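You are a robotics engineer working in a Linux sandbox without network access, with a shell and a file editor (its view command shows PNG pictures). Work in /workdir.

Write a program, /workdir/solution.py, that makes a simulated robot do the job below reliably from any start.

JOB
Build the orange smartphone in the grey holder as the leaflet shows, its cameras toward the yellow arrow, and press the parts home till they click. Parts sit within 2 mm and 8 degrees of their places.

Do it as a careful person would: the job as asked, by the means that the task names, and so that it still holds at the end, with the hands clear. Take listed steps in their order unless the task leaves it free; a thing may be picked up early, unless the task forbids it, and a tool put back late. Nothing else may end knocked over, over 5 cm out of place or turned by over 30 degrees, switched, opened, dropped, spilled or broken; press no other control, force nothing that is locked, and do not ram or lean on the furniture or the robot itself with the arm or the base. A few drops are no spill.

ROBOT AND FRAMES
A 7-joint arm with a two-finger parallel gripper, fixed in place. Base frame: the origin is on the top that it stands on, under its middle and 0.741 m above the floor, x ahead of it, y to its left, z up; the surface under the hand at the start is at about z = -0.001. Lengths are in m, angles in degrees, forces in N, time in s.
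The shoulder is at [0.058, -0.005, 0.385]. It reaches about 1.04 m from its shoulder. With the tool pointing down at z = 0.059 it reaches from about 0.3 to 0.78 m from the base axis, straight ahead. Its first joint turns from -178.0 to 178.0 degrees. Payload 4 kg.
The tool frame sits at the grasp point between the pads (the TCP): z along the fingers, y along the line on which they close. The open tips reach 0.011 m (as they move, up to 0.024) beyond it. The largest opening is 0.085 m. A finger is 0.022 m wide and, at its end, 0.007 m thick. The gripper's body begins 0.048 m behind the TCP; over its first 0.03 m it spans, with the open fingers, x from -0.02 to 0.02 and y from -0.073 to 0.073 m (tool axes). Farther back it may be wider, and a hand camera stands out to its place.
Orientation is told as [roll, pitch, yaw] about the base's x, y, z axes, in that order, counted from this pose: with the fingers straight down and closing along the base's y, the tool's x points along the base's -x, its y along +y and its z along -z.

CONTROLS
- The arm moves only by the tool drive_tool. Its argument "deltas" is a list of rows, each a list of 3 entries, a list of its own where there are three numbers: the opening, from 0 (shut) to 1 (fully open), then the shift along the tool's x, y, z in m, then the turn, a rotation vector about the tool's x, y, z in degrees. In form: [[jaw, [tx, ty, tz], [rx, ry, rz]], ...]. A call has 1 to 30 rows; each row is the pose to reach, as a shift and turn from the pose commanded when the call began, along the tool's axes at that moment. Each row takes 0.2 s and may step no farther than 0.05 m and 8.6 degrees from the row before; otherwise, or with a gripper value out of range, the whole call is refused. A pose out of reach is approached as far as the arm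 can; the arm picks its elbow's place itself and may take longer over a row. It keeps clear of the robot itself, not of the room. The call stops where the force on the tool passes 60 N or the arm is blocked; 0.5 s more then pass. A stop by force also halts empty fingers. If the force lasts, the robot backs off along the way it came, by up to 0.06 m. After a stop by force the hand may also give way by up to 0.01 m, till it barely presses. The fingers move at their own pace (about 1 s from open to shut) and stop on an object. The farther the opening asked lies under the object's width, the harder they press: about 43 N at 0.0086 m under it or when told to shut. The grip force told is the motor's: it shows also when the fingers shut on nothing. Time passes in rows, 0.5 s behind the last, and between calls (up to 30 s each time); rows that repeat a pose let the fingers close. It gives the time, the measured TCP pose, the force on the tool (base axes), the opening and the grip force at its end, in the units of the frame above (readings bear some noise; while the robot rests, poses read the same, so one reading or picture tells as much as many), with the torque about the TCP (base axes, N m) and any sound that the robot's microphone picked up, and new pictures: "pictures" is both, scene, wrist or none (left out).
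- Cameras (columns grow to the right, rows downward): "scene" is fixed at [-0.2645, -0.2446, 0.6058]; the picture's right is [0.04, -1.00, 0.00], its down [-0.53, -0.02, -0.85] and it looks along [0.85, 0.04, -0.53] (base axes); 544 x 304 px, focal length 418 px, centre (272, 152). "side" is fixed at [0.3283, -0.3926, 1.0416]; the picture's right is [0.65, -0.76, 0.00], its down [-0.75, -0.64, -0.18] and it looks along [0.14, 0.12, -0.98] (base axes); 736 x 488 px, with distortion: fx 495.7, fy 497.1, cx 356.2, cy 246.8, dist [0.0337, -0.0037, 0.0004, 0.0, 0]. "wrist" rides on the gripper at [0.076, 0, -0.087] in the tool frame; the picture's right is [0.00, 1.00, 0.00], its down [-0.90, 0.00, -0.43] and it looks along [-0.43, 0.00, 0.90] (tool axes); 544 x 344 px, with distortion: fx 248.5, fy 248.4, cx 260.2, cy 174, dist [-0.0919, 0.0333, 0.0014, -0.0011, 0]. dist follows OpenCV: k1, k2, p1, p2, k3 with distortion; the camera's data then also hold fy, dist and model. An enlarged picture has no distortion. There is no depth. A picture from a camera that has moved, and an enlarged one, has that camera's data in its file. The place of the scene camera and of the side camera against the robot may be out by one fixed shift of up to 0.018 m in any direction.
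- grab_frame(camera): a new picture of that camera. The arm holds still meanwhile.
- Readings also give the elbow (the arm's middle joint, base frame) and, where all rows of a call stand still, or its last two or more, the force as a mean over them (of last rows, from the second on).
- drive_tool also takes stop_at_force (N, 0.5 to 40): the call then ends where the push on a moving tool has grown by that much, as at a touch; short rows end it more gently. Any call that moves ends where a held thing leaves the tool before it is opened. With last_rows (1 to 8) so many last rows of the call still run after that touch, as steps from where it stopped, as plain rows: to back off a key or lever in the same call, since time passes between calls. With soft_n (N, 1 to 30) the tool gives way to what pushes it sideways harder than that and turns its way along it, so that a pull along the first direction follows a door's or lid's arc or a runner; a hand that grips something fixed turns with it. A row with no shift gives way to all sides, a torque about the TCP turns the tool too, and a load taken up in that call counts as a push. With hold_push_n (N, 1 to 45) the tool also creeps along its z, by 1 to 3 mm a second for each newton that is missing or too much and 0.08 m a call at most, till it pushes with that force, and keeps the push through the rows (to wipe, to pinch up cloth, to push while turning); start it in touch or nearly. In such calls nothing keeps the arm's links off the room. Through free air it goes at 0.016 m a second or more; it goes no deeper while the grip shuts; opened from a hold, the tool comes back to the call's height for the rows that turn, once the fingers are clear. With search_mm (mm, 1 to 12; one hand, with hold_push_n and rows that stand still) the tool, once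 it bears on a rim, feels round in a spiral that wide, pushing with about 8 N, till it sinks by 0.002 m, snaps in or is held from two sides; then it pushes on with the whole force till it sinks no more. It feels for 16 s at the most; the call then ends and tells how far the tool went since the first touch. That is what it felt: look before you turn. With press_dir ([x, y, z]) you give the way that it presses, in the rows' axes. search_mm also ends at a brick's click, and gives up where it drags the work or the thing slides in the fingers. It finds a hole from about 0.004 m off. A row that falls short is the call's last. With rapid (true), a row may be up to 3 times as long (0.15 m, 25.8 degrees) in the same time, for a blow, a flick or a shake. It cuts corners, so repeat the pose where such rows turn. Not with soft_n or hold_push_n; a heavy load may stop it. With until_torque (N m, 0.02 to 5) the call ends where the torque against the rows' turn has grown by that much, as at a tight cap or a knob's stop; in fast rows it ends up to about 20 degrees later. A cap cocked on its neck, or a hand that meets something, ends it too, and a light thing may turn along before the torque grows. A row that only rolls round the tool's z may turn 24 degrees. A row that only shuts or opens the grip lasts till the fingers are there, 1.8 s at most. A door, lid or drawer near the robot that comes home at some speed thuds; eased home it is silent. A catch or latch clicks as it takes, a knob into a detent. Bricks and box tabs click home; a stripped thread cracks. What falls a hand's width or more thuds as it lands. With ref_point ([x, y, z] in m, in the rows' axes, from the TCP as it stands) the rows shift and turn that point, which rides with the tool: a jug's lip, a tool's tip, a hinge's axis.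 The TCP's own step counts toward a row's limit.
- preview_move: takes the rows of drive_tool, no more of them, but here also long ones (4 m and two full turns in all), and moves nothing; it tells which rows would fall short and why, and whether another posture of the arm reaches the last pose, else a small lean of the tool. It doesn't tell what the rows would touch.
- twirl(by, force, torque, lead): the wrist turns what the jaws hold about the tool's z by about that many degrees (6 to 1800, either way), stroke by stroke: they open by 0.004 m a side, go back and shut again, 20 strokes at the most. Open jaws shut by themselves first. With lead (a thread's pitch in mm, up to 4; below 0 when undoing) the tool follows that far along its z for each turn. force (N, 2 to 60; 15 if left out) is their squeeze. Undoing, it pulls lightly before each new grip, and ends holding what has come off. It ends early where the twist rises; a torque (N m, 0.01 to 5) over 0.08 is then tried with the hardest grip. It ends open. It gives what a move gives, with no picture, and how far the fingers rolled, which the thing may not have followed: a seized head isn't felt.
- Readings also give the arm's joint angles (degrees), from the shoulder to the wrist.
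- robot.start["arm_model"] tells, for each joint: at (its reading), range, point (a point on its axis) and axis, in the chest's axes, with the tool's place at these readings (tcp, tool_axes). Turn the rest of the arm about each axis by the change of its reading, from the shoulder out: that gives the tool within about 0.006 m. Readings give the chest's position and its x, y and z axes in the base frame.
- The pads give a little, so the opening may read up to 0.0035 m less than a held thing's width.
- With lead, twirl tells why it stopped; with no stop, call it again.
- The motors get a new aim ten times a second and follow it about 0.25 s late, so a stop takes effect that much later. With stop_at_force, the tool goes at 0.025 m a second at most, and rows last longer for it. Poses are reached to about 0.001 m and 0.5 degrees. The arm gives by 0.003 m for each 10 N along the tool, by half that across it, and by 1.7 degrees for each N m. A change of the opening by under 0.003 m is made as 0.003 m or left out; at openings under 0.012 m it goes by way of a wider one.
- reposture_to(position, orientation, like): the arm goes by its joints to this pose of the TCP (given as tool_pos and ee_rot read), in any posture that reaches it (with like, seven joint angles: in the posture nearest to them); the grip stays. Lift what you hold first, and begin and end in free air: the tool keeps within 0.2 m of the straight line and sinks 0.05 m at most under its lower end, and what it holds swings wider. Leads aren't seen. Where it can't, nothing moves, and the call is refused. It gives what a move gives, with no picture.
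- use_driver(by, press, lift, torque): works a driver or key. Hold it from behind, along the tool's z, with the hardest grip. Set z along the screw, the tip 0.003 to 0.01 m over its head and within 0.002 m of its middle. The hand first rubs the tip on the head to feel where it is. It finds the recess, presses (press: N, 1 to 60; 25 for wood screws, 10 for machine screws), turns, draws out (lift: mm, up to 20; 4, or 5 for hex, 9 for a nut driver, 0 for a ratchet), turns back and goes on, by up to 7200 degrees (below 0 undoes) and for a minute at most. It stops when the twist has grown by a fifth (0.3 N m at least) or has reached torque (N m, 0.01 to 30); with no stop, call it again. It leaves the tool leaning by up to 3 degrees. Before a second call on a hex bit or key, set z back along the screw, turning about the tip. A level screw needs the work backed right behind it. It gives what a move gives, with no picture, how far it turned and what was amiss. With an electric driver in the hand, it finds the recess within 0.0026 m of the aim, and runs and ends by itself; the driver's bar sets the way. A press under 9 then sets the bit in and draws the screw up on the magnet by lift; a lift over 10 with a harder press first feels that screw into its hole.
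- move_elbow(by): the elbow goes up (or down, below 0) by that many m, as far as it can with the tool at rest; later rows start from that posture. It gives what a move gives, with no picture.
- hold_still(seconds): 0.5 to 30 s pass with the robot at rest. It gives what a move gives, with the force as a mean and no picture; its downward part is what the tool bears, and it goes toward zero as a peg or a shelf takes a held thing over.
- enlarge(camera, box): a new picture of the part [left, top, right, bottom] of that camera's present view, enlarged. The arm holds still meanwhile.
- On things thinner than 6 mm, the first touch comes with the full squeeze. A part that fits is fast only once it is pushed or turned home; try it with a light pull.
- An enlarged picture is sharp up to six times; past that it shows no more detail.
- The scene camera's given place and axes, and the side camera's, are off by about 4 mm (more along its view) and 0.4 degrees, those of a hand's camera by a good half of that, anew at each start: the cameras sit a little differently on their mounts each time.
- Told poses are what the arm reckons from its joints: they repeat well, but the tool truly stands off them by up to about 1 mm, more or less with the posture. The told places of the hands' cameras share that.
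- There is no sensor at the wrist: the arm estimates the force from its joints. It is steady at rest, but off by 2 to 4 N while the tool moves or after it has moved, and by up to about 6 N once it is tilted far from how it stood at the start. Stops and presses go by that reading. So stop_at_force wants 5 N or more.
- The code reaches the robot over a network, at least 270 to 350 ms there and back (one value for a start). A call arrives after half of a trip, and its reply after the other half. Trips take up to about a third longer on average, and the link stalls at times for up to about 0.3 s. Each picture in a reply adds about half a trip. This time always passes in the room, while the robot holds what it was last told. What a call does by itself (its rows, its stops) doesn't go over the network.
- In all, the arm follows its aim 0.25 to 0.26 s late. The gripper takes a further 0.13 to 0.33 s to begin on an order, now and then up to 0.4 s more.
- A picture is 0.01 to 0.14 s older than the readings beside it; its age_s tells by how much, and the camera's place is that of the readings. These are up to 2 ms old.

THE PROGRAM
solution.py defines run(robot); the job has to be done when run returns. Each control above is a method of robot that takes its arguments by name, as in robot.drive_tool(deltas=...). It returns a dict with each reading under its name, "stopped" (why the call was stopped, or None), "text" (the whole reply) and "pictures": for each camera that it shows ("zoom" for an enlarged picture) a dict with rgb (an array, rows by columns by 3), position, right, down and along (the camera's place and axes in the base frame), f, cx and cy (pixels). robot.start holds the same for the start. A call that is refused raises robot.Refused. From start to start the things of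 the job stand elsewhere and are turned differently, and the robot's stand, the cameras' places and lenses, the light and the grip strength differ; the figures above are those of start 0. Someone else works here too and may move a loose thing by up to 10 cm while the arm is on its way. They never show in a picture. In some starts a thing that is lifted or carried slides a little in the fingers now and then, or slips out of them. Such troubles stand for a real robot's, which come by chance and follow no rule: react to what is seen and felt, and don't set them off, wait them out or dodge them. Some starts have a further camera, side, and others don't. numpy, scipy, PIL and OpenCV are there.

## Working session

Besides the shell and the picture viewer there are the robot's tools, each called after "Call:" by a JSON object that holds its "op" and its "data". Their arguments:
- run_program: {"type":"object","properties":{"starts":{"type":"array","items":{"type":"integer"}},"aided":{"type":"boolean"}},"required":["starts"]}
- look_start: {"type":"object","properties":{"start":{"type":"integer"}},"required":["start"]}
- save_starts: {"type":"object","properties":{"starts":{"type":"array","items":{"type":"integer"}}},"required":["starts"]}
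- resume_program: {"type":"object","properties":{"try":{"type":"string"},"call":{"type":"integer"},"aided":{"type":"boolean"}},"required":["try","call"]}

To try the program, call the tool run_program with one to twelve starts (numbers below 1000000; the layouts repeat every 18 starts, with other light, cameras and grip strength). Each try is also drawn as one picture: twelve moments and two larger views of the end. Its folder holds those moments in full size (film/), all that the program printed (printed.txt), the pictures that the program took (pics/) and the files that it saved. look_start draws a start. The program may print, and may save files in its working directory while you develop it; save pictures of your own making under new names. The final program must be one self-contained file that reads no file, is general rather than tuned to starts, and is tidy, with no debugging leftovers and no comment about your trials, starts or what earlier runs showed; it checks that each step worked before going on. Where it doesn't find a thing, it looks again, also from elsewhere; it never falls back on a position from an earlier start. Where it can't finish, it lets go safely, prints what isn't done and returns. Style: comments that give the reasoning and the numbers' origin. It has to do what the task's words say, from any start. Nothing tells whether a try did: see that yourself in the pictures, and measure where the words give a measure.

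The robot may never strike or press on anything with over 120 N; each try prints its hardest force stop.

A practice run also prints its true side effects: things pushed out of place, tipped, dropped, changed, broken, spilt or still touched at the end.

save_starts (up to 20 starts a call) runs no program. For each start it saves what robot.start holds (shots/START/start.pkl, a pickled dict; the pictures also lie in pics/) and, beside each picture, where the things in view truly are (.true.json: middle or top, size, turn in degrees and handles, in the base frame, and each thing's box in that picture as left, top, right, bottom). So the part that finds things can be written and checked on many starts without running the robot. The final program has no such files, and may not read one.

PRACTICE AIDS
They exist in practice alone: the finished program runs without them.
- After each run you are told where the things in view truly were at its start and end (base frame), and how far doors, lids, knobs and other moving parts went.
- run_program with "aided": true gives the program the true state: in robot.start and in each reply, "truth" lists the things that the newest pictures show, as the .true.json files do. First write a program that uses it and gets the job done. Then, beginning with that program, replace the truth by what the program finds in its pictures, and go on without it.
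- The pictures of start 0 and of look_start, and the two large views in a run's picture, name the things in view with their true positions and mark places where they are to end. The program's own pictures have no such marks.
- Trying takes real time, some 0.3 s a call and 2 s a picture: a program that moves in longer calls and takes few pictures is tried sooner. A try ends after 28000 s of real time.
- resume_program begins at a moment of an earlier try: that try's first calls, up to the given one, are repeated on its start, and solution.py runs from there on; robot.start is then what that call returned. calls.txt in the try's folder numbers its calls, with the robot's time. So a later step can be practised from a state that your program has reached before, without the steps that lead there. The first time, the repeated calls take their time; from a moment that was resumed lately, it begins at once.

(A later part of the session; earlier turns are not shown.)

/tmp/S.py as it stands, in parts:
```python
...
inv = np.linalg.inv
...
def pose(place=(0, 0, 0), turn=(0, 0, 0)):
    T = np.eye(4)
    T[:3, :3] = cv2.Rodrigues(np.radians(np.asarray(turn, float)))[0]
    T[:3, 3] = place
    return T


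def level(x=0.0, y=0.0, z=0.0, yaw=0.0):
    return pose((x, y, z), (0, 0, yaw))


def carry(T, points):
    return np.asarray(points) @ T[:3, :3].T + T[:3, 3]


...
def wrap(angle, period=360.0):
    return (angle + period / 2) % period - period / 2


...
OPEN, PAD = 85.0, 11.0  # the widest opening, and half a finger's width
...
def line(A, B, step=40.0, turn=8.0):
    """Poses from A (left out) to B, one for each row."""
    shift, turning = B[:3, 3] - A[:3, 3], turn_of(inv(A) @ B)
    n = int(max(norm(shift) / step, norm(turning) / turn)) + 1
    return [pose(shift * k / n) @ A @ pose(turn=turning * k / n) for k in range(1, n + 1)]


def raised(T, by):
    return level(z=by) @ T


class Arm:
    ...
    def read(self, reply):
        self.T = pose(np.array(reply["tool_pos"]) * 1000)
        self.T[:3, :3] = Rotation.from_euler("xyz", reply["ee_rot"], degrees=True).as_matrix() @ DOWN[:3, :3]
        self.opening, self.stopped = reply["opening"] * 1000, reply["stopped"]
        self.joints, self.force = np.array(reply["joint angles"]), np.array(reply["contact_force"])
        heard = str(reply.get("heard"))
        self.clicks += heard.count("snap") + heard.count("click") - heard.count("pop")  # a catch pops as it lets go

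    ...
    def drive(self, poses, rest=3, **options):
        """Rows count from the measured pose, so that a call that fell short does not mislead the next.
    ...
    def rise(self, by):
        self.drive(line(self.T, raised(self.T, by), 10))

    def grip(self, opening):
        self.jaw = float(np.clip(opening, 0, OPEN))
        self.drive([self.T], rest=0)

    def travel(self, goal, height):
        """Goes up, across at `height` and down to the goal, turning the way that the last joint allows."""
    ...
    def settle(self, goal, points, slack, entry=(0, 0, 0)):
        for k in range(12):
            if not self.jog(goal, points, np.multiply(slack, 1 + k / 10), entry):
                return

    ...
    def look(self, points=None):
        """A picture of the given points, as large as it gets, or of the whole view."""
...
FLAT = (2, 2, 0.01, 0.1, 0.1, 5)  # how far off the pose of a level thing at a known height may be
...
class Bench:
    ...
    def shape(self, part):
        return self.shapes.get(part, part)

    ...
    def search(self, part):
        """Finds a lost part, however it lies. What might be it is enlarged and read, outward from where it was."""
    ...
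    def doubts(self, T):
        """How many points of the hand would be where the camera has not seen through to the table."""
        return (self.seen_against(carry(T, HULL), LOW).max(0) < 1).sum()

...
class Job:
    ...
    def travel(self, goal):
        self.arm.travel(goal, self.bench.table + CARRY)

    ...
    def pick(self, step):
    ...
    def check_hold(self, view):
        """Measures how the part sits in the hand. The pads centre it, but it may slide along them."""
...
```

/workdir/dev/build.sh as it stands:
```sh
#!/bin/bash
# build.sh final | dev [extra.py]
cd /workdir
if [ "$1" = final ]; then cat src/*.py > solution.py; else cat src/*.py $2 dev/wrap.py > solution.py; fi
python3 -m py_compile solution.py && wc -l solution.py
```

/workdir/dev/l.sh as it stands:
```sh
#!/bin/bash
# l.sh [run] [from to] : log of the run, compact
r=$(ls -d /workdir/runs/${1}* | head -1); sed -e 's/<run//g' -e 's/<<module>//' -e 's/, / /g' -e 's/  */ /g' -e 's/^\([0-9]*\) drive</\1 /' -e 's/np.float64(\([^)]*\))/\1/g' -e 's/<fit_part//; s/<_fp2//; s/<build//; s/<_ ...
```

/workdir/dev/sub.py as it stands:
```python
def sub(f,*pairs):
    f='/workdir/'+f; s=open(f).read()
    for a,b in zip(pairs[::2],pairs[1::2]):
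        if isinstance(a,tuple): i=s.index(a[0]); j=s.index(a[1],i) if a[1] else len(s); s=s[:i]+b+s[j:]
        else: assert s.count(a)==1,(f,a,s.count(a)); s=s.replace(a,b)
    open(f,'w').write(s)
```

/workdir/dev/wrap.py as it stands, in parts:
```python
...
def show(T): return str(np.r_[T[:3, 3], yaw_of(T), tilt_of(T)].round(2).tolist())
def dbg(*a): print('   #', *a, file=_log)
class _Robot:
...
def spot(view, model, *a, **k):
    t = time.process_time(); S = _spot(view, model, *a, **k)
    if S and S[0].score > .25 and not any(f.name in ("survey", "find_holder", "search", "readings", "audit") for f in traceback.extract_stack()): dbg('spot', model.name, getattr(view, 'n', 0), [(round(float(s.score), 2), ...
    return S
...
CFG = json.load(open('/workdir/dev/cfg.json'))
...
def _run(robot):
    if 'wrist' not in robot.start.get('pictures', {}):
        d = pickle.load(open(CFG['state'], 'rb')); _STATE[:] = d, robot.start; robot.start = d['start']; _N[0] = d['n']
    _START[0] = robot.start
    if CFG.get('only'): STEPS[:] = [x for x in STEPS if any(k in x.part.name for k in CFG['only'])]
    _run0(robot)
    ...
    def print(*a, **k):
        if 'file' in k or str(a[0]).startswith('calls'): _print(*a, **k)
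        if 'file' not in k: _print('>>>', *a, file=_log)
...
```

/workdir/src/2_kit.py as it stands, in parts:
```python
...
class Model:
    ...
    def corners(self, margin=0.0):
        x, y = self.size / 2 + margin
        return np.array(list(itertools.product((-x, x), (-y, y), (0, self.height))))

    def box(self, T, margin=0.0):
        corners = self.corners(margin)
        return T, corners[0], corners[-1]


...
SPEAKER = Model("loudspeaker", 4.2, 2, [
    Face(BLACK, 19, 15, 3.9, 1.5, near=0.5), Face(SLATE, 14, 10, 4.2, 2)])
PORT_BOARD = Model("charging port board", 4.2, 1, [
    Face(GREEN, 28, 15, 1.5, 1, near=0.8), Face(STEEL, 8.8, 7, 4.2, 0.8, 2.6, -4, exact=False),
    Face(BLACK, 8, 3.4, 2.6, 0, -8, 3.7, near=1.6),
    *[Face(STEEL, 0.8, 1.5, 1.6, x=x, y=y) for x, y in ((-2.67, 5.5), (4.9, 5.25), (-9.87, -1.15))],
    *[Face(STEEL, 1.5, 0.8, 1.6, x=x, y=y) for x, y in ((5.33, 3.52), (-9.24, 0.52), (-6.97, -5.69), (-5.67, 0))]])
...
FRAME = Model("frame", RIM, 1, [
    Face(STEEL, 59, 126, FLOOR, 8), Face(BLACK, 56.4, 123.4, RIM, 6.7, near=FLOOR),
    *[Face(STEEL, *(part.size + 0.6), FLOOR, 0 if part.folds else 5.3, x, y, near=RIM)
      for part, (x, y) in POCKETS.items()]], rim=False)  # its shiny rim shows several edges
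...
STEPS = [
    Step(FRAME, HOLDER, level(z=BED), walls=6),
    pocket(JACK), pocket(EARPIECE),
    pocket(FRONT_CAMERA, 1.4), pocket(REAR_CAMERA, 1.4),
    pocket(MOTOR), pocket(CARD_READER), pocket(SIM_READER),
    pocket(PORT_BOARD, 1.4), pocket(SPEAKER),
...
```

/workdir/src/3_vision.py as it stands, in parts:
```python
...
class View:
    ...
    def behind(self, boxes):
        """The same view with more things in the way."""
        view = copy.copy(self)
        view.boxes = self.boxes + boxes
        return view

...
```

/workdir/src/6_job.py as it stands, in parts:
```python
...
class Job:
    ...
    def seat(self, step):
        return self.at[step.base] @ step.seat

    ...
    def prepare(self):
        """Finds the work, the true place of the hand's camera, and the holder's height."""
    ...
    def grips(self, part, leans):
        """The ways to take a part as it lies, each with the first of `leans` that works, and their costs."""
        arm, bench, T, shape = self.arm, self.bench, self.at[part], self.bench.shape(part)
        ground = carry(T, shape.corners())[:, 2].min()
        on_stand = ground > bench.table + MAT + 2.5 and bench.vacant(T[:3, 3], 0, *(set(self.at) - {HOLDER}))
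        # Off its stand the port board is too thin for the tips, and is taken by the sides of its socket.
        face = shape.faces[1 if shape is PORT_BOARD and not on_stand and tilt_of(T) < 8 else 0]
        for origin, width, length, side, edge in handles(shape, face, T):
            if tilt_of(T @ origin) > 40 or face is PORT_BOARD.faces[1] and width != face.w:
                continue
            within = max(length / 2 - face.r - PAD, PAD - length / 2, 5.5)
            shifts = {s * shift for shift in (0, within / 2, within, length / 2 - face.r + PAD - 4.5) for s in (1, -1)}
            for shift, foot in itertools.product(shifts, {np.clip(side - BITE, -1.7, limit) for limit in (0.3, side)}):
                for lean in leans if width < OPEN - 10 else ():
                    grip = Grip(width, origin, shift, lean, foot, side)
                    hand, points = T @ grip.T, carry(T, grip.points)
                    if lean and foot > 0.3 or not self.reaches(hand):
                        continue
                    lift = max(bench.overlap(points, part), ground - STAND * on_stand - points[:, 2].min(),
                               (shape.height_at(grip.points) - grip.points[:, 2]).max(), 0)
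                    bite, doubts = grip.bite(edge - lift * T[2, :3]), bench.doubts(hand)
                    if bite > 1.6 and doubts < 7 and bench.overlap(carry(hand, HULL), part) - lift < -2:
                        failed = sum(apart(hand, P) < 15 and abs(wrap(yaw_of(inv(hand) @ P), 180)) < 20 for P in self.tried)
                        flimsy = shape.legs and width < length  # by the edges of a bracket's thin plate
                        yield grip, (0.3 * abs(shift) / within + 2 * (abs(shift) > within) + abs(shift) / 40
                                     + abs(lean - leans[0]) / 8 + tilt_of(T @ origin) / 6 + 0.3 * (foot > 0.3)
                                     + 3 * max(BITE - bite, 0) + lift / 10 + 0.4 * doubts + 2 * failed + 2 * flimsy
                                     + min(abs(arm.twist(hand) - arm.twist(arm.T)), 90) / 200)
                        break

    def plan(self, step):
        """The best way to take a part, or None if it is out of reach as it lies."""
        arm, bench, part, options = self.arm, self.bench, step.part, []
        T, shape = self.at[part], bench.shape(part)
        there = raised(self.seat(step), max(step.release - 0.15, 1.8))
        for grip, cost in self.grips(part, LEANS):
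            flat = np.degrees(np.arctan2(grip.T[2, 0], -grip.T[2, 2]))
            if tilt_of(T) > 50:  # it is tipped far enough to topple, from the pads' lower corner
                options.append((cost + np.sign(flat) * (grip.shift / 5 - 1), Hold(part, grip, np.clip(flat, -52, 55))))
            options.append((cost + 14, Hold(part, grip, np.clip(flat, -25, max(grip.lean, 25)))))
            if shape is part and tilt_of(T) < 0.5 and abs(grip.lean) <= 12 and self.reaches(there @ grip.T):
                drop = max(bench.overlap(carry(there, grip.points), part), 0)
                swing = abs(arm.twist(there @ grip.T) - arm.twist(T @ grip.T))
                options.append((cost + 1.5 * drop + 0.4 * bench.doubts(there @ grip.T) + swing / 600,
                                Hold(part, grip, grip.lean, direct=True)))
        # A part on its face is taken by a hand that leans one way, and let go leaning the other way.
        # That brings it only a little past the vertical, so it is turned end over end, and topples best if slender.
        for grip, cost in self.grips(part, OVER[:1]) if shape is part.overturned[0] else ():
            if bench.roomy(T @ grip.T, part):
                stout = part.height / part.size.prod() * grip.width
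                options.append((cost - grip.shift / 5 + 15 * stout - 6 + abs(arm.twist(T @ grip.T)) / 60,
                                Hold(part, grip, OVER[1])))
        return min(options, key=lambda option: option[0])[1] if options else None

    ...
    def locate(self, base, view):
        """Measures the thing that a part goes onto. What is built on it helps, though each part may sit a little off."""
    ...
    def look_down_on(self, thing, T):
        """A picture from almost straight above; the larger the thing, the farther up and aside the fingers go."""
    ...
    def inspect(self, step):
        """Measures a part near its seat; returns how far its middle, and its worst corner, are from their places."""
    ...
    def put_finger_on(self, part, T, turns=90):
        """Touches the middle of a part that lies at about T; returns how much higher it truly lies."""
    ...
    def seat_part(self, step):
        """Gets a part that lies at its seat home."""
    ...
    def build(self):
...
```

```bash
cd /workdir && python3 - <<'E'
exec(open('dev/sub.py').read())
sub('dev/wrap.py','''    if 'wrist' not in robot.start.get('pictures', {}):
''','''    if 'wrist' not in robot.start.get('pictures', {}):
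        if 'cases' in CFG: CFG.update(min(CFG['cases'], key=lambda c: abs(c['time'] - robot.start['time'])))
''')
sub('src/6_job.py',"flimsy = shape.legs and width < length  # by the edges of a bracket's thin plate",
"flimsy = (part.legs or part is PORT_BOARD) and width < length  # by the long edges of a thin plate",
"""                options.append((cost + 1.5 * drop + 0.4 * bench.doubts(there @ grip.T) + swing / 600,
""","""                hidden = inv(grip.T)[0, 3] < 1 - PAD  # from the camera, behind the fingers
                options.append((cost + 1.5 * drop + 0.4 * bench.doubts(there @ grip.T) + swing / 600 + 3 * hidden,
""")
E
cat > dev/x15.py <<'E'

def run(robot):
    job = Job(robot); arm, bench = job.arm, job.bench
    job.prepare(); _N[0] = 0
    step = [x for x in STEPS if x not in job.built][0]; seat = job.seat(step); part = step.part
    def report():
        view = job.look_down_on(FRAME, job.at[FRAME]); job.locate(FRAME, view); out = []
        for st in job.built[1:]:
            if not st.proud and st.part is not SPEAKER:
                S = spot(view, st.part, job.seat(st), 4, 6, FLAT)
                out.append((st.part.name[:4], S and (round(float(S[0].score), 2), (inv(job.seat(st)) @ S[0].T)[:2, 3].round(1).tolist())))
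        dbg('TEST', out)
    exec(CFG['code'], globals() | locals())
    print('\n' * 30)
E
cat > dev/cases.py <<'E'
# cases(('040_start3', state, call, code), ...) writes cfg.json and builds with x15
import json,re,os
def cases(*L, x='dev/x15.py'):
    C=[]
    for r,st,call,code in L:
        t=[float(m[1]) for l in open(f'/workdir/runs/{r}/log.txt') if l.startswith(f'{call} ') and (m:=re.search(r' t (\S+)',l))][0]
        C.append(dict(time=t,state=f'/workdir/runs/{r}/state/{st}.pkl',code=code))
    json.dump({'cases':C},open('/workdir/dev/cfg.json','w')); os.system(f'/workdir/dev/build.sh dev {x}')
E
python3 - <<'E'
exec(open('/workdir/dev/cases.py').read())
cases(('040_start12',711,753,'''
job.at[part] = raised(seat, 1.4); arm.jaw = 0
report()
job.seat_part(step)
report()
'''),('040_start3',749,796,'''
job.at[part] = raised(seat, 1.4); arm.jaw = 0
job.inspect(step)
def press(top, back):
    job.put_finger_on(part, raised(job.seat(step), 1.4)); start, sent = arm.T, np.zeros(3); c = arm.clicks
    while arm.force[2] < top:
        move = np.append(start[:2, 3] - arm.T[:2, 3] + arm.force[:2] / 8, -3)
        arm.drive([pose(move) @ arm.T], rest=1); sent += move
    n = int(-sent[2] / back) + 1
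    for k in range(n + 2): arm.drive([pose(-sent / n) @ arm.T], rest=1)
    arm.rise(8); dbg('TEST', top, back, arm.clicks - c); return arm.clicks > c
press(20, 1.5) or press(40, 1.5)
'''))
E
grep -n "^753 \|^796 " runs/040_start12/calls.txt runs/040_start3/calls.txt | cut -c1-120
```

```text
1832 solution.py
runs/040_start12/calls.txt:753:753 1540.0 s drive_tool
runs/040_start12/calls.txt:796:796 1618.8 s drive_tool
runs/040_start3/calls.txt:753:753 1539.7 s drive_tool
runs/040_start3/calls.txt:796:796 1636.3 s drive_tool
```

Call:
{"op": "resume_program", "data": {"try": "040_start12", "call": 753}}

```text
start 12: the program ran to its end; ended at 1563 s after 14 calls; force stops 0; side effects: none; picture: runs/041_start12/film.png
truly, at the start (base frame, m): small phone frame middle [0.293, 0.1, 0.003], turned -136.0 degrees; phone earpiece middle [0.44, -0.008, 0.003], turned -136.0 degrees; headphone jack middle [0.505, 0.055, 0.003], turned -136.0 degrees; sim reader middle [0.384, 0.112, 0.003], turned -136.0 degrees; memory card reader middle [0.417, 0.145, 0.003], turned -136.0 degrees; phone loudspeaker middle [0.213, -0.181, 0.003], turned -136.0 degrees; rear camera middle [0.408, -0.04, 0.004], turned -136.0 degrees; front camera middle [0.473, 0.024, 0.003], turned -136.0 degrees; small main board middle [0.378, 0.016, 0.002], turned -136.0 degrees; large shield middle [0.428, 0.065, 0.003], turned -136.0 degrees; small shield middle [0.464, 0.1, 0.003], turned -136.0 degrees; charging port board middle [0.338, 0.214, 0.003], turned -136.0 degrees; small phone battery middle [0.156, -0.132, 0.003], turned -136.0 degrees; wide board bracket middle [0.156, -0.385, -0.002], turned 175.0 degrees; narrow antenna bracket middle [0.302, -0.303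, 0.0], turned -136.0 degrees; orange phone cover middle [0.133, -0.375, -0.006], turned -152.0 degrees
truly, at the end (base frame, m): small phone frame middle [0.331, -0.125, 0.016], turned -137.0 degrees; phone earpiece middle [0.367, -0.16, 0.019], turned -136.0 degrees; headphone jack middle [0.349, -0.188, 0.02], turned -82.0 degrees; sim reader middle [0.32, -0.143, 0.018], turned -137.0 degrees; memory card reader middle [0.305, -0.127, 0.018], turned -137.0 degrees; vibration motor middle [0.294, -0.115, 0.018], turned -176.0 degrees; phone loudspeaker middle [0.286, -0.098, 0.019], turned -137.0 degrees; rear camera middle [0.379, -0.15, 0.019], turned -137.0 degrees; front camera middle [0.358, -0.172, 0.019], turned -137.0 degrees; small main board middle [0.352, -0.148, 0.018], turned -138.0 degrees; large shield middle [0.36, -0.141, 0.02], turned -137.0 degrees; small shield middle [0.344, -0.155, 0.02], turned -137.0 degrees; charging port board middle [0.305, -0.081, 0.019], turned -137.0 degrees; small phone battery middle [0.328, -0.112, 0.019], turned -138.0 degrees; wide board bracket middle [0.352, -0.148, 0.02], turned -137.0 degrees; narrow antenna bracket middle [0.297, -0.088, 0.02], turned -137.0 degrees
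calls 14 real 22 cpu 4
```

Call:
{"op": "resume_program", "data": {"try": "040_start3", "call": 796}}

```text
start 3: the program ran to its end; ended at 1695 s after 43 calls; force stops 0; side effects: none; picture: runs/042_start3/film.png
truly, at the start (base frame, m): small phone frame middle [0.315, 0.206, 0.004], turned -117.0 degrees; phone earpiece middle [0.489, 0.153, 0.004], turned -117.0 degrees; headphone jack middle [0.529, 0.233, 0.005], turned -117.0 degrees; sim reader middle [0.397, 0.248, 0.004], turned -117.0 degrees; memory card reader middle [0.418, 0.289, 0.004], turned -117.0 degrees; phone loudspeaker middle [0.309, -0.073, 0.005], turned -123.0 degrees; rear camera middle [0.469, 0.111, 0.005], turned -117.0 degrees; front camera middle [0.51, 0.194, 0.005], turned -117.0 degrees; small main board middle [0.423, 0.154, 0.004], turned -117.0 degrees; large shield middle [0.454, 0.217, 0.004], turned -117.0 degrees; small shield middle [0.477, 0.262, 0.004], turned -117.0 degrees; charging port board middle [0.32, 0.329, 0.005], turned -117.0 degrees; small phone battery middle [0.242, -0.038, 0.005], turned -123.0 degrees; wide board bracket middle [0.491, -0.055, -0.006], turned -138.0 degrees; narrow antenna bracket middle [0.422, -0.174, 0.002], turned -123.0 degrees; orange phone cover middle [0.222, -0.208, -0.005], turned 74.0 degrees
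truly, at the end (base frame, m): small phone frame middle [0.39, 0.014, 0.017], turned -123.0 degrees; phone earpiece middle [0.436, -0.013, 0.02], turned -123.0 degrees; headphone jack middle [0.42, -0.032, 0.02], turned -123.0 degrees; sim reader middle [0.383, -0.007, 0.02], turned -123.0 degrees; memory card reader middle [0.365, 0.005, 0.02], turned -123.0 degrees; vibration motor middle [0.352, 0.014, 0.02], turned -130.0 degrees; phone loudspeaker middle [0.339, 0.03, 0.021], turned -124.0 degrees; rear camera middle [0.443, 0.001, 0.021], turned -123.0 degrees; front camera middle [0.428, -0.025, 0.02], turned -124.0 degrees; small main board middle [0.416, -0.003, 0.019], turned -123.0 degrees; large shield middle [0.422, 0.006, 0.021], turned -122.0 degrees; small shield middle [0.41, -0.013, 0.021], turned -123.0 degrees; charging port board middle [0.354, 0.05, 0.02], turned -123.0 degrees; small phone battery middle [0.385, 0.025, 0.02], turned -123.0 degrees; wide board bracket middle [0.416, -0.003, 0.022], turned -123.0 degrees; narrow antenna bracket middle [0.349, 0.041, 0.023], turned -124.0 degrees
calls 43 real 103 cpu 2
```

```bash
cd /workdir; grep TEST runs/041*/log.txt runs/042*/log.txt; dev/l.sh 042 4 43 | cut -c1-120
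```

```text
runs/041_start12/log.txt:   # TEST [('head', (0.06, [-0.7, -0.8])), ('earp', (0.8, [-0.3, -1.5])), ('vibr', (0.82, [0.2, -0.1])), ('memo', (0.97, [-0.0, 0.0])), ('sim ', (1.0, [-0.1, 0.3]))]
runs/041_start12/log.txt:   # TEST [('head', (0.09, [-1.0, -1.1])), ('earp', (0.81, [-0.3, -2.1])), ('vibr', (0.8, [-0.1, -0.8])), ('memo', (0.95, [-0.3, -0.6])), ('sim ', (1.0, [-0.3, -0.3]))]
runs/042_start3/log.txt:   # TEST 20 1.5 0
runs/042_start3/log.txt:   # TEST 40 1.5 0
4 follow<move<travel<travel 4 t 1643.4 [347.7 41.8 53.1] [0.1 0.0 147.3] F [0.0 1.5 0.4] o 0.0 35.4 [5 46 -4 136 -51 -4 
5 touch<feel<g<put_finger_on 15 {stop_at_force: 6.0} t 1645.9 [347.8 42.2 48.4] [0.1 0.0 147.3] F [-0.4 2.3 0.8] o 0.0 3
 # RES feel 5 z 24.86 off -0.30
6 press<_run 2 t 1647.1 [347.9 42.1 48.1] [0.0 0.1 147.3] F [-0.8 2.2 7.6] o 0.0 33.4 
7 press<_run 2 t 1648.3 [348.1 42.2 47.1] [0.0 0.0 147.3] F [-1.8 1.4 13.4] o 0.0 34.1 {heard: snap}
8 press<_run 2 t 1649.5 [348.1 42.3 47.0] [-0.1 0.2 147.3] F [-0.8 0.7 21.1] o 0.0 34.0 
9 press<_run 2 t 1650.7 [348.1 42.3 47.0] [-0.1 0.2 147.3] F [-0.8 0.9 18.7] o 0.0 33.7 
10 press<_run 2 t 1651.9 [348.1 42.3 47.1] [0.0 0.1 147.3] F [-0.4 1.1 12.0] o 0.0 33.3 
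11 press<_run 2 t 1653.1 [348.4 42.4 47.3] [0.0 0.0 147.3] F [-1.5 1.8 9.1] o 0.0 33.7 
12 press<_run 2 t 1654.3 [348.9 42.3 47.3] [0.0 0.0 147.3] F [-0.9 1.8 8.8] o 0.0 33.5 
13 press<_run 2 t 1655.5 [349.1 42.3 47.3] [-0.1 0.1 147.4] F [0.1 3.3 3.5] o 0.0 34.0 
14 press<_run 2 t 1656.8 [348.5 42.0 48.5] [0.1 0.0 147.3] F [1.3 2.2 3.2] o 0.0 34.4 {heard: pop}
15 press<_run 2 t 1658.0 [348.3 41.9 48.7] [0.1 0.0 147.3] F [1.1 1.7 0.8] o 0.0 34.0 
16 press<_run 2 t 1659.2 [348.5 41.8 49.5] [0.1 0.0 147.3] F [0.5 0.2 -0.2] o 0.0 35.5 
17 press<_run 2 t 1660.4 [348.6 41.9 50.6] [0.1 0.0 147.3] F [-0.2 0.2 -0.9] o 0.0 35.1 
18 rise<press 4 t 1662.0 [348.9 41.8 59.1] [0.1 0.0 147.3] F [-0.5 0.2 0.4] o 0.0 35.6 
 # TEST 20 1.5 0
19 follow<travel<travel<feel 6 t 1664.0 [348.1 41.1 63.4] [0.1 0.0 147.8] F [-0.7 1.7 0.1] o 0.0 35.4 [8 44 -1 136 -50 -
20 follow<move<travel<travel 4 t 1665.6 [347.0 41.6 54.4] [0.1 0.1 147.8] F [0.7 0.8 0.0] o 0.0 35.4 [5 46 -4 136 -50 -4
21 touch<feel<g<put_finger_on 15 {stop_at_force: 6.0} t 1668.3 [347.6 41.7 48.5] [0.1 0.0 147.8] F [-1.3 1.5 1.4] o 0.0 
 # RES feel 21 z 24.96 off -0.20
22 press<_run 2 t 1669.5 [347.6 41.8 48.1] [0.0 0.2 147.8] F [-0.9 1.2 7.6] o 0.0 34.5 
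23 press<_run 2 t 1670.7 [347.4 41.9 47.1] [0.0 0.2 147.8] F [-1.0 1.3 16.6] o 0.0 34.2 {heard: snap}
24 press<_run 2 t 1671.9 [347.5 41.9 47.0] [-0.1 0.1 147.8] F [-2.8 1.2 23.7] o 0.0 33.7 
25 press<_run 2 t 1673.1 [347.4 41.9 46.9] [-0.3 0.2 147.8] F [-1.6 1.7 29.5] o 0.0 33.7 
26 press<_run 2 t 1674.3 [347.4 41.8 46.8] [-0.3 0.2 147.8] F [-1.8 1.2 35.5] o 0.0 33.9 
27 press<_run 2 t 1675.5 [347.4 41.8 46.8] [-0.4 0.2 147.7] F [-2.4 0.7 44.3] o 0.0 33.8 
28 press<_run 2 t 1676.7 [347.4 41.8 46.8] [-0.4 0.2 147.7] F [-2.5 1.0 43.1] o 0.0 33.9 
29 press<_run 2 t 1677.9 [347.4 41.9 46.8] [-0.3 0.2 147.8] F [-2.2 1.1 40.7] o 0.0 34.1 
30 press<_run 2 t 1679.1 [347.4 41.9 46.9] [-0.3 0.2 147.8] F [-1.8 1.4 34.0] o 0.0 33.9 
31 press<_run 2 t 1680.3 [347.4 41.9 46.9] [-0.3 0.2 147.8] F [-1.5 1.7 29.7] o 0.0 34.1 
32 press<_run 2 t 1681.5 [347.4 41.9 46.9] [-0.3 0.2 147.8] F [-1.3 1.8 27.9] o 0.0 33.9 
33 press<_run 2 t 1682.7 [347.4 41.9 47.0] [-0.2 0.2 147.8] F [-0.8 2.2 23.3] o 0.0 33.4 
34 press<_run 2 t 1683.9 [347.4 41.9 47.0] [-0.2 0.2 147.8] F [-0.6 2.4 20.4] o 0.0 33.8 
35 press<_run 2 t 1685.1 [347.4 41.9 47.0] [-0.2 0.2 147.8] F [-0.4 2.7 17.7] o 0.0 34.0 
36 press<_run 2 t 1686.3 [347.5 41.9 47.2] [-0.2 0.1 147.8] F [0.0 3.0 12.4] o 0.0 34.1 
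37 press<_run 2 t 1687.5 [347.5 41.9 47.4] [-0.1 0.1 147.8] F [0.0 3.3 9.4] o 0.0 34.2 
38 press<_run 2 t 1688.7 [347.4 41.9 47.4] [-0.1 0.1 147.8] F [0.2 3.2 6.5] o 0.0 34.4 
39 press<_run 2 t 1689.9 [346.6 42.0 48.3] [0.0 0.1 147.8] F [-0.5 1.9 3.4] o 0.0 34.3 {heard: pop}
40 press<_run 2 t 1691.1 [346.5 41.9 48.5] [0.1 0.0 147.8] F [-1.1 1.8 0.5] o 0.0 34.2 
41 press<_run 2 t 1692.3 [346.7 42.0 49.3] [0.1 0.0 147.8] F [-2.0 1.2 0.5] o 0.0 35.2 
42 press<_run 2 t 1693.5 [346.5 41.8 51.7] [0.1 0.1 147.8] F [-1.7 0.4 -0.4] o 0.0 35.7 
43 rise<press 4 t 1695.1 [346.5 41.7 58.7] [0.1 0.0 147.8] F [-0.3 1.4 0.2] o 0.0 35.1 
 # TEST 40 1.5 0
>>> 






























>>> calls 43 real 103 cpu 2
```

```bash
cd /workdir && python3 - <<'E'
exec(open('/workdir/dev/cases.py').read())
code='''
job.at[part] = raised(seat, 1.4); arm.jaw = 0
job.inspect(step); job.pick(step); hold = job.hold
dbg('TEST', hold.grip.shift, hold.grip.lean)
job.travel(raised(job.seat(step), 11) @ inv(hold.T))
def see():
    view = arm.look(carry(job.seat(step), part.corners(24))); job.check_hold(view)
    job.locate(FRAME, view.behind([part.box(arm.T @ hold.T, 1)]))
see(); F0 = job.at[FRAME]; S0 = job.seat(step)
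for h in (7, 6, 5, 4.3, 3.6):
    for d in ((0, 0), (2, 0), (-2, 0), (0, 2), (0, -2)):
        arm.drive(line(arm.T, S0 @ level(*d, h) @ inv(hold.T), 1)); see()
        dbg('TEST', h, d, 'part', (inv(S0) @ arm.T @ hold.T)[:3, 3].round(1), 'frame', show(inv(F0) @ job.at[FRAME]), arm.force)
'''
cases(('040_start12',711,753,code))
E
```

```text
1832 solution.py
```

Call:
{"op": "resume_program", "data": {"try": "040_start12", "call": 753}}

```text
start 12: the program ran to its end; ended at 1643 s after 62 calls; force stops 0; side effects: ph low bracket is still touched; picture: runs/043_start12/film.png
truly, at the start (base frame, m): small phone frame middle [0.293, 0.1, 0.003], turned -136.0 degrees; phone earpiece middle [0.44, -0.008, 0.003], turned -136.0 degrees; headphone jack middle [0.505, 0.055, 0.003], turned -136.0 degrees; sim reader middle [0.384, 0.112, 0.003], turned -136.0 degrees; memory card reader middle [0.417, 0.145, 0.003], turned -136.0 degrees; phone loudspeaker middle [0.213, -0.181, 0.003], turned -136.0 degrees; rear camera middle [0.408, -0.04, 0.004], turned -136.0 degrees; front camera middle [0.473, 0.024, 0.003], turned -136.0 degrees; small main board middle [0.378, 0.016, 0.002], turned -136.0 degrees; large shield middle [0.428, 0.065, 0.003], turned -136.0 degrees; small shield middle [0.464, 0.1, 0.003], turned -136.0 degrees; charging port board middle [0.338, 0.214, 0.003], turned -136.0 degrees; small phone battery middle [0.156, -0.132, 0.003], turned -136.0 degrees; wide board bracket middle [0.156, -0.385, -0.002], turned 175.0 degrees; narrow antenna bracket middle [0.302, -0.303, 0.0], turned -136.0 degrees; orange phone cover middle [0.133, -0.375, -0.006], turned -152.0 degrees
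truly, at the end (base frame, m): small phone frame middle [0.331, -0.124, 0.016], turned -137.0 degrees; phone earpiece middle [0.367, -0.16, 0.019], turned -136.0 degrees; sim reader middle [0.32, -0.143, 0.018], turned -137.0 degrees; memory card reader middle [0.305, -0.127, 0.018], turned -137.0 degrees; vibration motor middle [0.294, -0.115, 0.018], turned -176.0 degrees; phone loudspeaker middle [0.286, -0.098, 0.019], turned -137.0 degrees; rear camera middle [0.379, -0.15, 0.019], turned -137.0 degrees; small main board middle [0.352, -0.148, 0.018], turned -138.0 degrees; charging port board middle [0.305, -0.081, 0.019], turned -137.0 degrees; small phone battery middle [0.329, -0.112, 0.019], turned -138.0 degrees; wide board bracket middle [0.352, -0.148, 0.02], turned -137.0 degrees; narrow antenna bracket middle [0.296, -0.087, 0.025], turned -138.0 degrees; orange phone cover middle [0.133, -0.375, -0.006], turned -152.0 degrees; camera glass middle [0.254, -0.218, 0.003], turned -136.0 degrees; fingerprint sensor middle [0.218, -0.253, 0.002], turned -136.0 degrees; teal parts mat middle [0.215, -0.214, -0.004], turned -136.0 degrees
calls 62 real 114 cpu 21
```

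```bash
cd /workdir; grep -h 'TEST\|>>> .' runs/043*/log.txt
```

```text
   # TEST 0 0
   # TEST 7 (0, 0) part [1.  0.7 6.2] frame [-0.32, 0.01, 0.0, -0.18, 0.0] [-1.  -0.6  1.3]
   # TEST 7 (2, 0) part [ 1.1 -0.3  7.3] frame [-0.52, -0.3, 0.0, -0.21, 0.0] [-0.3  0.1  0.5]
   # TEST 7 (-2, 0) part [-1.3 -0.1  7.2] frame [-0.38, 0.1, 0.0, 0.05, 0.0] [-1.5  0.1  0.9]
   # TEST 7 (0, 2) part [-0.5  2.4  7.2] frame [-0.45, -0.12, 0.0, -0.23, 0.0] [-0.6  0.8  0.9]
   # TEST 7 (0, -2) part [-0.1 -1.9  7.1] frame [-0.53, 0.07, 0.0, -0.06, 0.0] [-0.4 -0.8  0.6]
   # TEST 6 (0, 0) part [0.  0.1 5.9] frame [-0.42, 0.18, 0.0, -0.18, 0.0] [-0.7  0.4  1.3]
   # TEST 6 (2, 0) part [ 2.2 -0.4  5.9] frame [-0.41, -0.24, 0.0, -0.07, 0.0] [-0.1  0.9  1.7]
   # TEST 6 (-2, 0) part [-2.4 -0.4  5.9] frame [-0.15, -0.04, 0.0, -0.03, 0.0] [-0.4 -0.1  1.3]
   # TEST 6 (0, 2) part [0.4 2.4 5.9] frame [-0.38, -0.25, 0.0, -0.18, 0.0] [-0.2  0.4  0.8]
   # TEST 6 (0, -2) part [ 0.4 -1.8  6.4] frame [-0.58, 0.07, 0.0, 0.01, 0.0] [ 0.5 -0.4  0.3]
   # TEST 5 (0, 0) part [-0.7  0.1  5.2] frame [-0.43, -0.04, 0.0, -0.02, 0.0] [-0.5  0.  -0.6]
   # TEST 5 (2, 0) part [ 2.  -0.1  4.3] frame [-0.67, -0.25, 0.0, -0.01, 0.0] [-0.2 -0.4  0.1]
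   # TEST 5 (-2, 0) part [-1.8  0.4  5.5] frame [-0.75, -0.37, 0.0, 0.4, 0.0] [-0.5 -0.6 -0.4]
   # TEST 5 (0, 2) part [-0.1  1.3  5.5] frame [-0.54, -0.22, 0.0, 0.1, 0.0] [-0.5  0.6  0.4]
   # TEST 5 (0, -2) part [ 0.5 -2.   4.7] frame [-0.49, -0.01, 0.0, 0.1, 0.0] [0.7 0.2 0.2]
   # TEST 4.3 (0, 0) part [-0.3  0.2  4.2] frame [-0.55, -0.3, 0.0, -0.05, 0.0] [-0.6  0.2  0.4]
   # TEST 4.3 (2, 0) part [ 2.2 -0.5  3.9] frame [-0.67, -0.03, 0.0, 0.12, 0.0] [-0.5  0.2  0.4]
   # TEST 4.3 (-2, 0) part [-2.1  0.3  4.4] frame [-0.74, -0.17, 0.0, 0.24, 0.0] [-2.6 -0.1  0.2]
   # TEST 4.3 (0, 2) part [0.3 2.2 4.5] frame [-0.35, -0.09, 0.0, -0.2, 0.0] [-1.8  1.2  0.6]
   # TEST 4.3 (0, -2) part [-0.8 -1.8  4.2] frame [-0.46, 0.07, 0.0, -0.09, 0.0] [-0.8  0.4  0.8]
   # TEST 3.6 (0, 0) part [ 0.2 -0.1  3.4] frame [-0.54, -0.3, 0.0, -0.06, 0.0] [-0.2  1.2  0.5]
   # TEST 3.6 (2, 0) part [1.6 0.  3.3] frame [-0.51, 0.04, 0.0, -0.22, 0.0] [-0.8  0.8  0.1]
   # TEST 3.6 (-2, 0) part [-1.2 -0.1  4. ] frame [-0.42, -0.14, 0.0, -0.13, 0.0] [-2.   0.9  0.4]
   # TEST 3.6 (0, 2) part [-0.2  1.9  3.8] frame [-0.2, -0.14, 0.0, -0.18, 0.0] [-1.3  1.2 -0.5]
   # TEST 3.6 (0, -2) part [-0.1 -1.5  3.7] frame [-0.4, 0.06, 0.0, -0.07, 0.0] [ 0.   0.7 -0.4]
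>>> calls 62 real 114 cpu 21
```

```bash
cd /workdir && python3 - <<'E'
exec(open('/workdir/dev/cases.py').read())
code='''
job.at[part] = raised(seat, 1.4); arm.jaw = 0
job.inspect(step); job.pick(step); hold = job.hold
job.travel(raised(job.seat(step), 11) @ inv(hold.T))
def see():
    view = arm.look(carry(job.seat(step), part.corners(24))); job.check_hold(view)
    job.locate(FRAME, view.behind([part.box(arm.T @ hold.T, 1)]))
see(); see(); F0 = job.at[FRAME]
for low in (3.0, 2.6, 2.2, 1.8):
    S0 = job.seat(step)
    arm.settle(raised(S0, 6) @ inv(hold.T), carry(hold.T, part.corners()), (0.2, 0.2, 0.35)); see(); S0 = job.seat(step)
    arm.settle(raised(S0, 6) @ inv(hold.T), carry(hold.T, part.corners()), (0.2, 0.2, 0.35))
    arm.rise(low - (inv(S0) @ arm.T @ hold.T)[2, 3])
    for d in (None, (0, 0, 4), (0, 2, 4), (0, -2, 4), (2, 0, 4), (-2, 0, 4), (0, 0, 9)):
        if d: arm.drive(line(arm.T, S0 @ level(*d) @ inv(hold.T), 1))
        see()
        dbg('TEST', low, d, 'part', (inv(S0) @ arm.T @ hold.T)[:3, 3].round(1), 'frame', (inv(F0) @ job.at[FRAME])[:2, 3].round(1), arm.force)
'''
cases(('040_start12',711,753,code))
E
```

```text
1832 solution.py
```

Call:
{"op": "resume_program", "data": {"try": "040_start12", "call": 753}}

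```text
start 12: the program ran to its end; ended at 1723 s after 100 calls; force stops 0; side effects: ph low bracket is still touched; picture: runs/044_start12/film.png
truly, at the start (base frame, m): small phone frame middle [0.293, 0.1, 0.003], turned -136.0 degrees; phone earpiece middle [0.44, -0.008, 0.003], turned -136.0 degrees; headphone jack middle [0.505, 0.055, 0.003], turned -136.0 degrees; sim reader middle [0.384, 0.112, 0.003], turned -136.0 degrees; memory card reader middle [0.417, 0.145, 0.003], turned -136.0 degrees; phone loudspeaker middle [0.213, -0.181, 0.003], turned -136.0 degrees; rear camera middle [0.408, -0.04, 0.004], turned -136.0 degrees; front camera middle [0.473, 0.024, 0.003], turned -136.0 degrees; small main board middle [0.378, 0.016, 0.002], turned -136.0 degrees; large shield middle [0.428, 0.065, 0.003], turned -136.0 degrees; small shield middle [0.464, 0.1, 0.003], turned -136.0 degrees; charging port board middle [0.338, 0.214, 0.003], turned -136.0 degrees; small phone battery middle [0.156, -0.132, 0.003], turned -136.0 degrees; wide board bracket middle [0.156, -0.385, -0.002], turned 175.0 degrees; narrow antenna bracket middle [0.302, -0.303, 0.0], turned -136.0 degrees; orange phone cover middle [0.133, -0.375, -0.006], turned -152.0 degrees
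truly, at the end (base frame, m): small phone frame middle [0.331, -0.125, 0.016], turned -137.0 degrees; phone earpiece middle [0.367, -0.161, 0.019], turned -136.0 degrees; sim reader middle [0.32, -0.143, 0.018], turned -137.0 degrees; memory card reader middle [0.305, -0.127, 0.018], turned -137.0 degrees; vibration motor middle [0.294, -0.115, 0.018], turned -176.0 degrees; phone loudspeaker middle [0.286, -0.098, 0.019], turned -137.0 degrees; rear camera middle [0.379, -0.15, 0.019], turned -137.0 degrees; front camera middle [0.358, -0.172, 0.019], turned -137.0 degrees; small main board middle [0.352, -0.148, 0.018], turned -138.0 degrees; charging port board middle [0.304, -0.081, 0.019], turned -137.0 degrees; small phone battery middle [0.328, -0.112, 0.019], turned -138.0 degrees; wide board bracket middle [0.352, -0.148, 0.02], turned -137.0 degrees; narrow antenna bracket middle [0.297, -0.088, 0.03], turned -137.0 degrees; orange phone cover middle [0.133, -0.375, -0.006], turned -152.0 degrees; camera glass middle [0.254, -0.218, 0.003], turned -136.0 degrees; fingerprint sensor middle [0.218, -0.253, 0.002], turned -136.0 degrees
calls 100 real 221 cpu 26
```

```bash
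cd /workdir; grep -h 'TEST\|>>> .' runs/044*/log.txt
```

```text
   # TEST 3.0 None part [ 0.6 -0.3  3.1] frame [-0.3 -0.1] [-0.9 -0.3  2. ]
   # TEST 3.0 (0, 0, 4) part [-0.3  0.5  3.8] frame [-0.4  0.2] [-1.1 -0.9  1.6]
   # TEST 3.0 (0, 2, 4) part [-0.2  1.9  4.1] frame [-0.2  0. ] [-1.3 -1.1  1.6]
   # TEST 3.0 (0, -2, 4) part [ 0.4 -1.4  3.6] frame [-0.2  0.2] [-0.6 -0.5  1.2]
   # TEST 3.0 (2, 0, 4) part [1.6 0.1 4.5] frame [-0.2  0.3] [-0.9  0.   0.6]
   # TEST 3.0 (-2, 0, 4) part [-2.1 -0.3  3.6] frame [-0.3  0.1] [-1.3  0.1 -0.1]
   # TEST 3.0 (0, 0, 9) part [-0.2 -0.6  9.3] frame [-0.3 -0. ] [-1.3  0.7  0.2]
   # TEST 2.6 None part [0.4 0.3 3. ] frame [-0.2  0.2] [-1.1  0.7  0.1]
   # TEST 2.6 (0, 0, 4) part [-0.4 -0.2  3.8] frame [-0.3  0.4] [-1.8  0.  -0.6]
   # TEST 2.6 (0, 2, 4) part [0.2 2.5 3.7] frame [-0.2  0.7] [-2.7 -0.1 -0.8]
   # TEST 2.6 (0, -2, 4) part [-0.3 -2.3  3.7] frame [-0.5  0.4] [-1.8 -0.3 -0.4]
   # TEST 2.6 (2, 0, 4) part [ 2.2 -0.4  4.2] frame [-0.6  0.2] [-1.5  0.1 -0.2]
   # TEST 2.6 (-2, 0, 4) part [-2.  -0.1  4.1] frame [-0.5  0.1] [-1.7  0.4 -0.6]
   # TEST 2.6 (0, 0, 9) part [0.8 0.4 9.4] frame [-0.2  0.1] [-1.1  0.5 -1.2]
   # TEST 2.2 None part [ 0.3 -0.3  2.5] frame [-0.1  0. ] [-2.2  0.7 -0.3]
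   # TEST 2.2 (0, 0, 4) part [-0.5  0.2  4.2] frame [-0.2  0.1] [-1.9  1.   0.7]
   # TEST 2.2 (0, 2, 4) part [0.7 1.9 4.1] frame [-0.1  0.3] [-1.8  1.3  0.7]
   # TEST 2.2 (0, -2, 4) part [-1.  -2.3  4. ] frame [-0.5  0.1] [-1.5  0.4  0.3]
   # TEST 2.2 (2, 0, 4) part [2.4 0.5 3.8] frame [-0.2  0.1] [-1.4  0.9  1. ]
   # TEST 2.2 (-2, 0, 4) part [-1.7  0.1  3.6] frame [-0.3  0.2] [-0.4 -0.1  1.6]
   # TEST 2.2 (0, 0, 9) part [-0.4 -0.4  9.4] frame [-0.4  0.2] [-0.7  0.1  0.1]
   # TEST 1.8 None part [ 0.4 -0.2  2. ] frame [-0.3  0.1] [-0.1 -0.6  0.9]
   # TEST 1.8 (0, 0, 4) part [ 0.2 -0.3  4. ] frame [-0.4  0.3] [-1.  -0.9  0. ]
   # TEST 1.8 (0, 2, 4) part [-0.7  1.5  3.8] frame [-0.1 -0.1] [-1.1 -1.2  0.3]
   # TEST 1.8 (0, -2, 4) part [ 0.3 -1.3  3.9] frame [-0.3  0.1] [ 0.2 -0.9  0.3]
   # TEST 1.8 (2, 0, 4) part [ 2.5 -0.2  3.7] frame [-0.2  0.4] [0.3 0.2 0.5]
   # TEST 1.8 (-2, 0, 4) part [-2.2 -0.3  4.1] frame [-0.1  0.4] [-0.4 -0.2  0.6]
   # TEST 1.8 (0, 0, 9) part [ 0.  -0.4  9.1] frame [0.2 0.3] [-0.1  0.   1. ]
>>> calls 100 real 221 cpu 26
```

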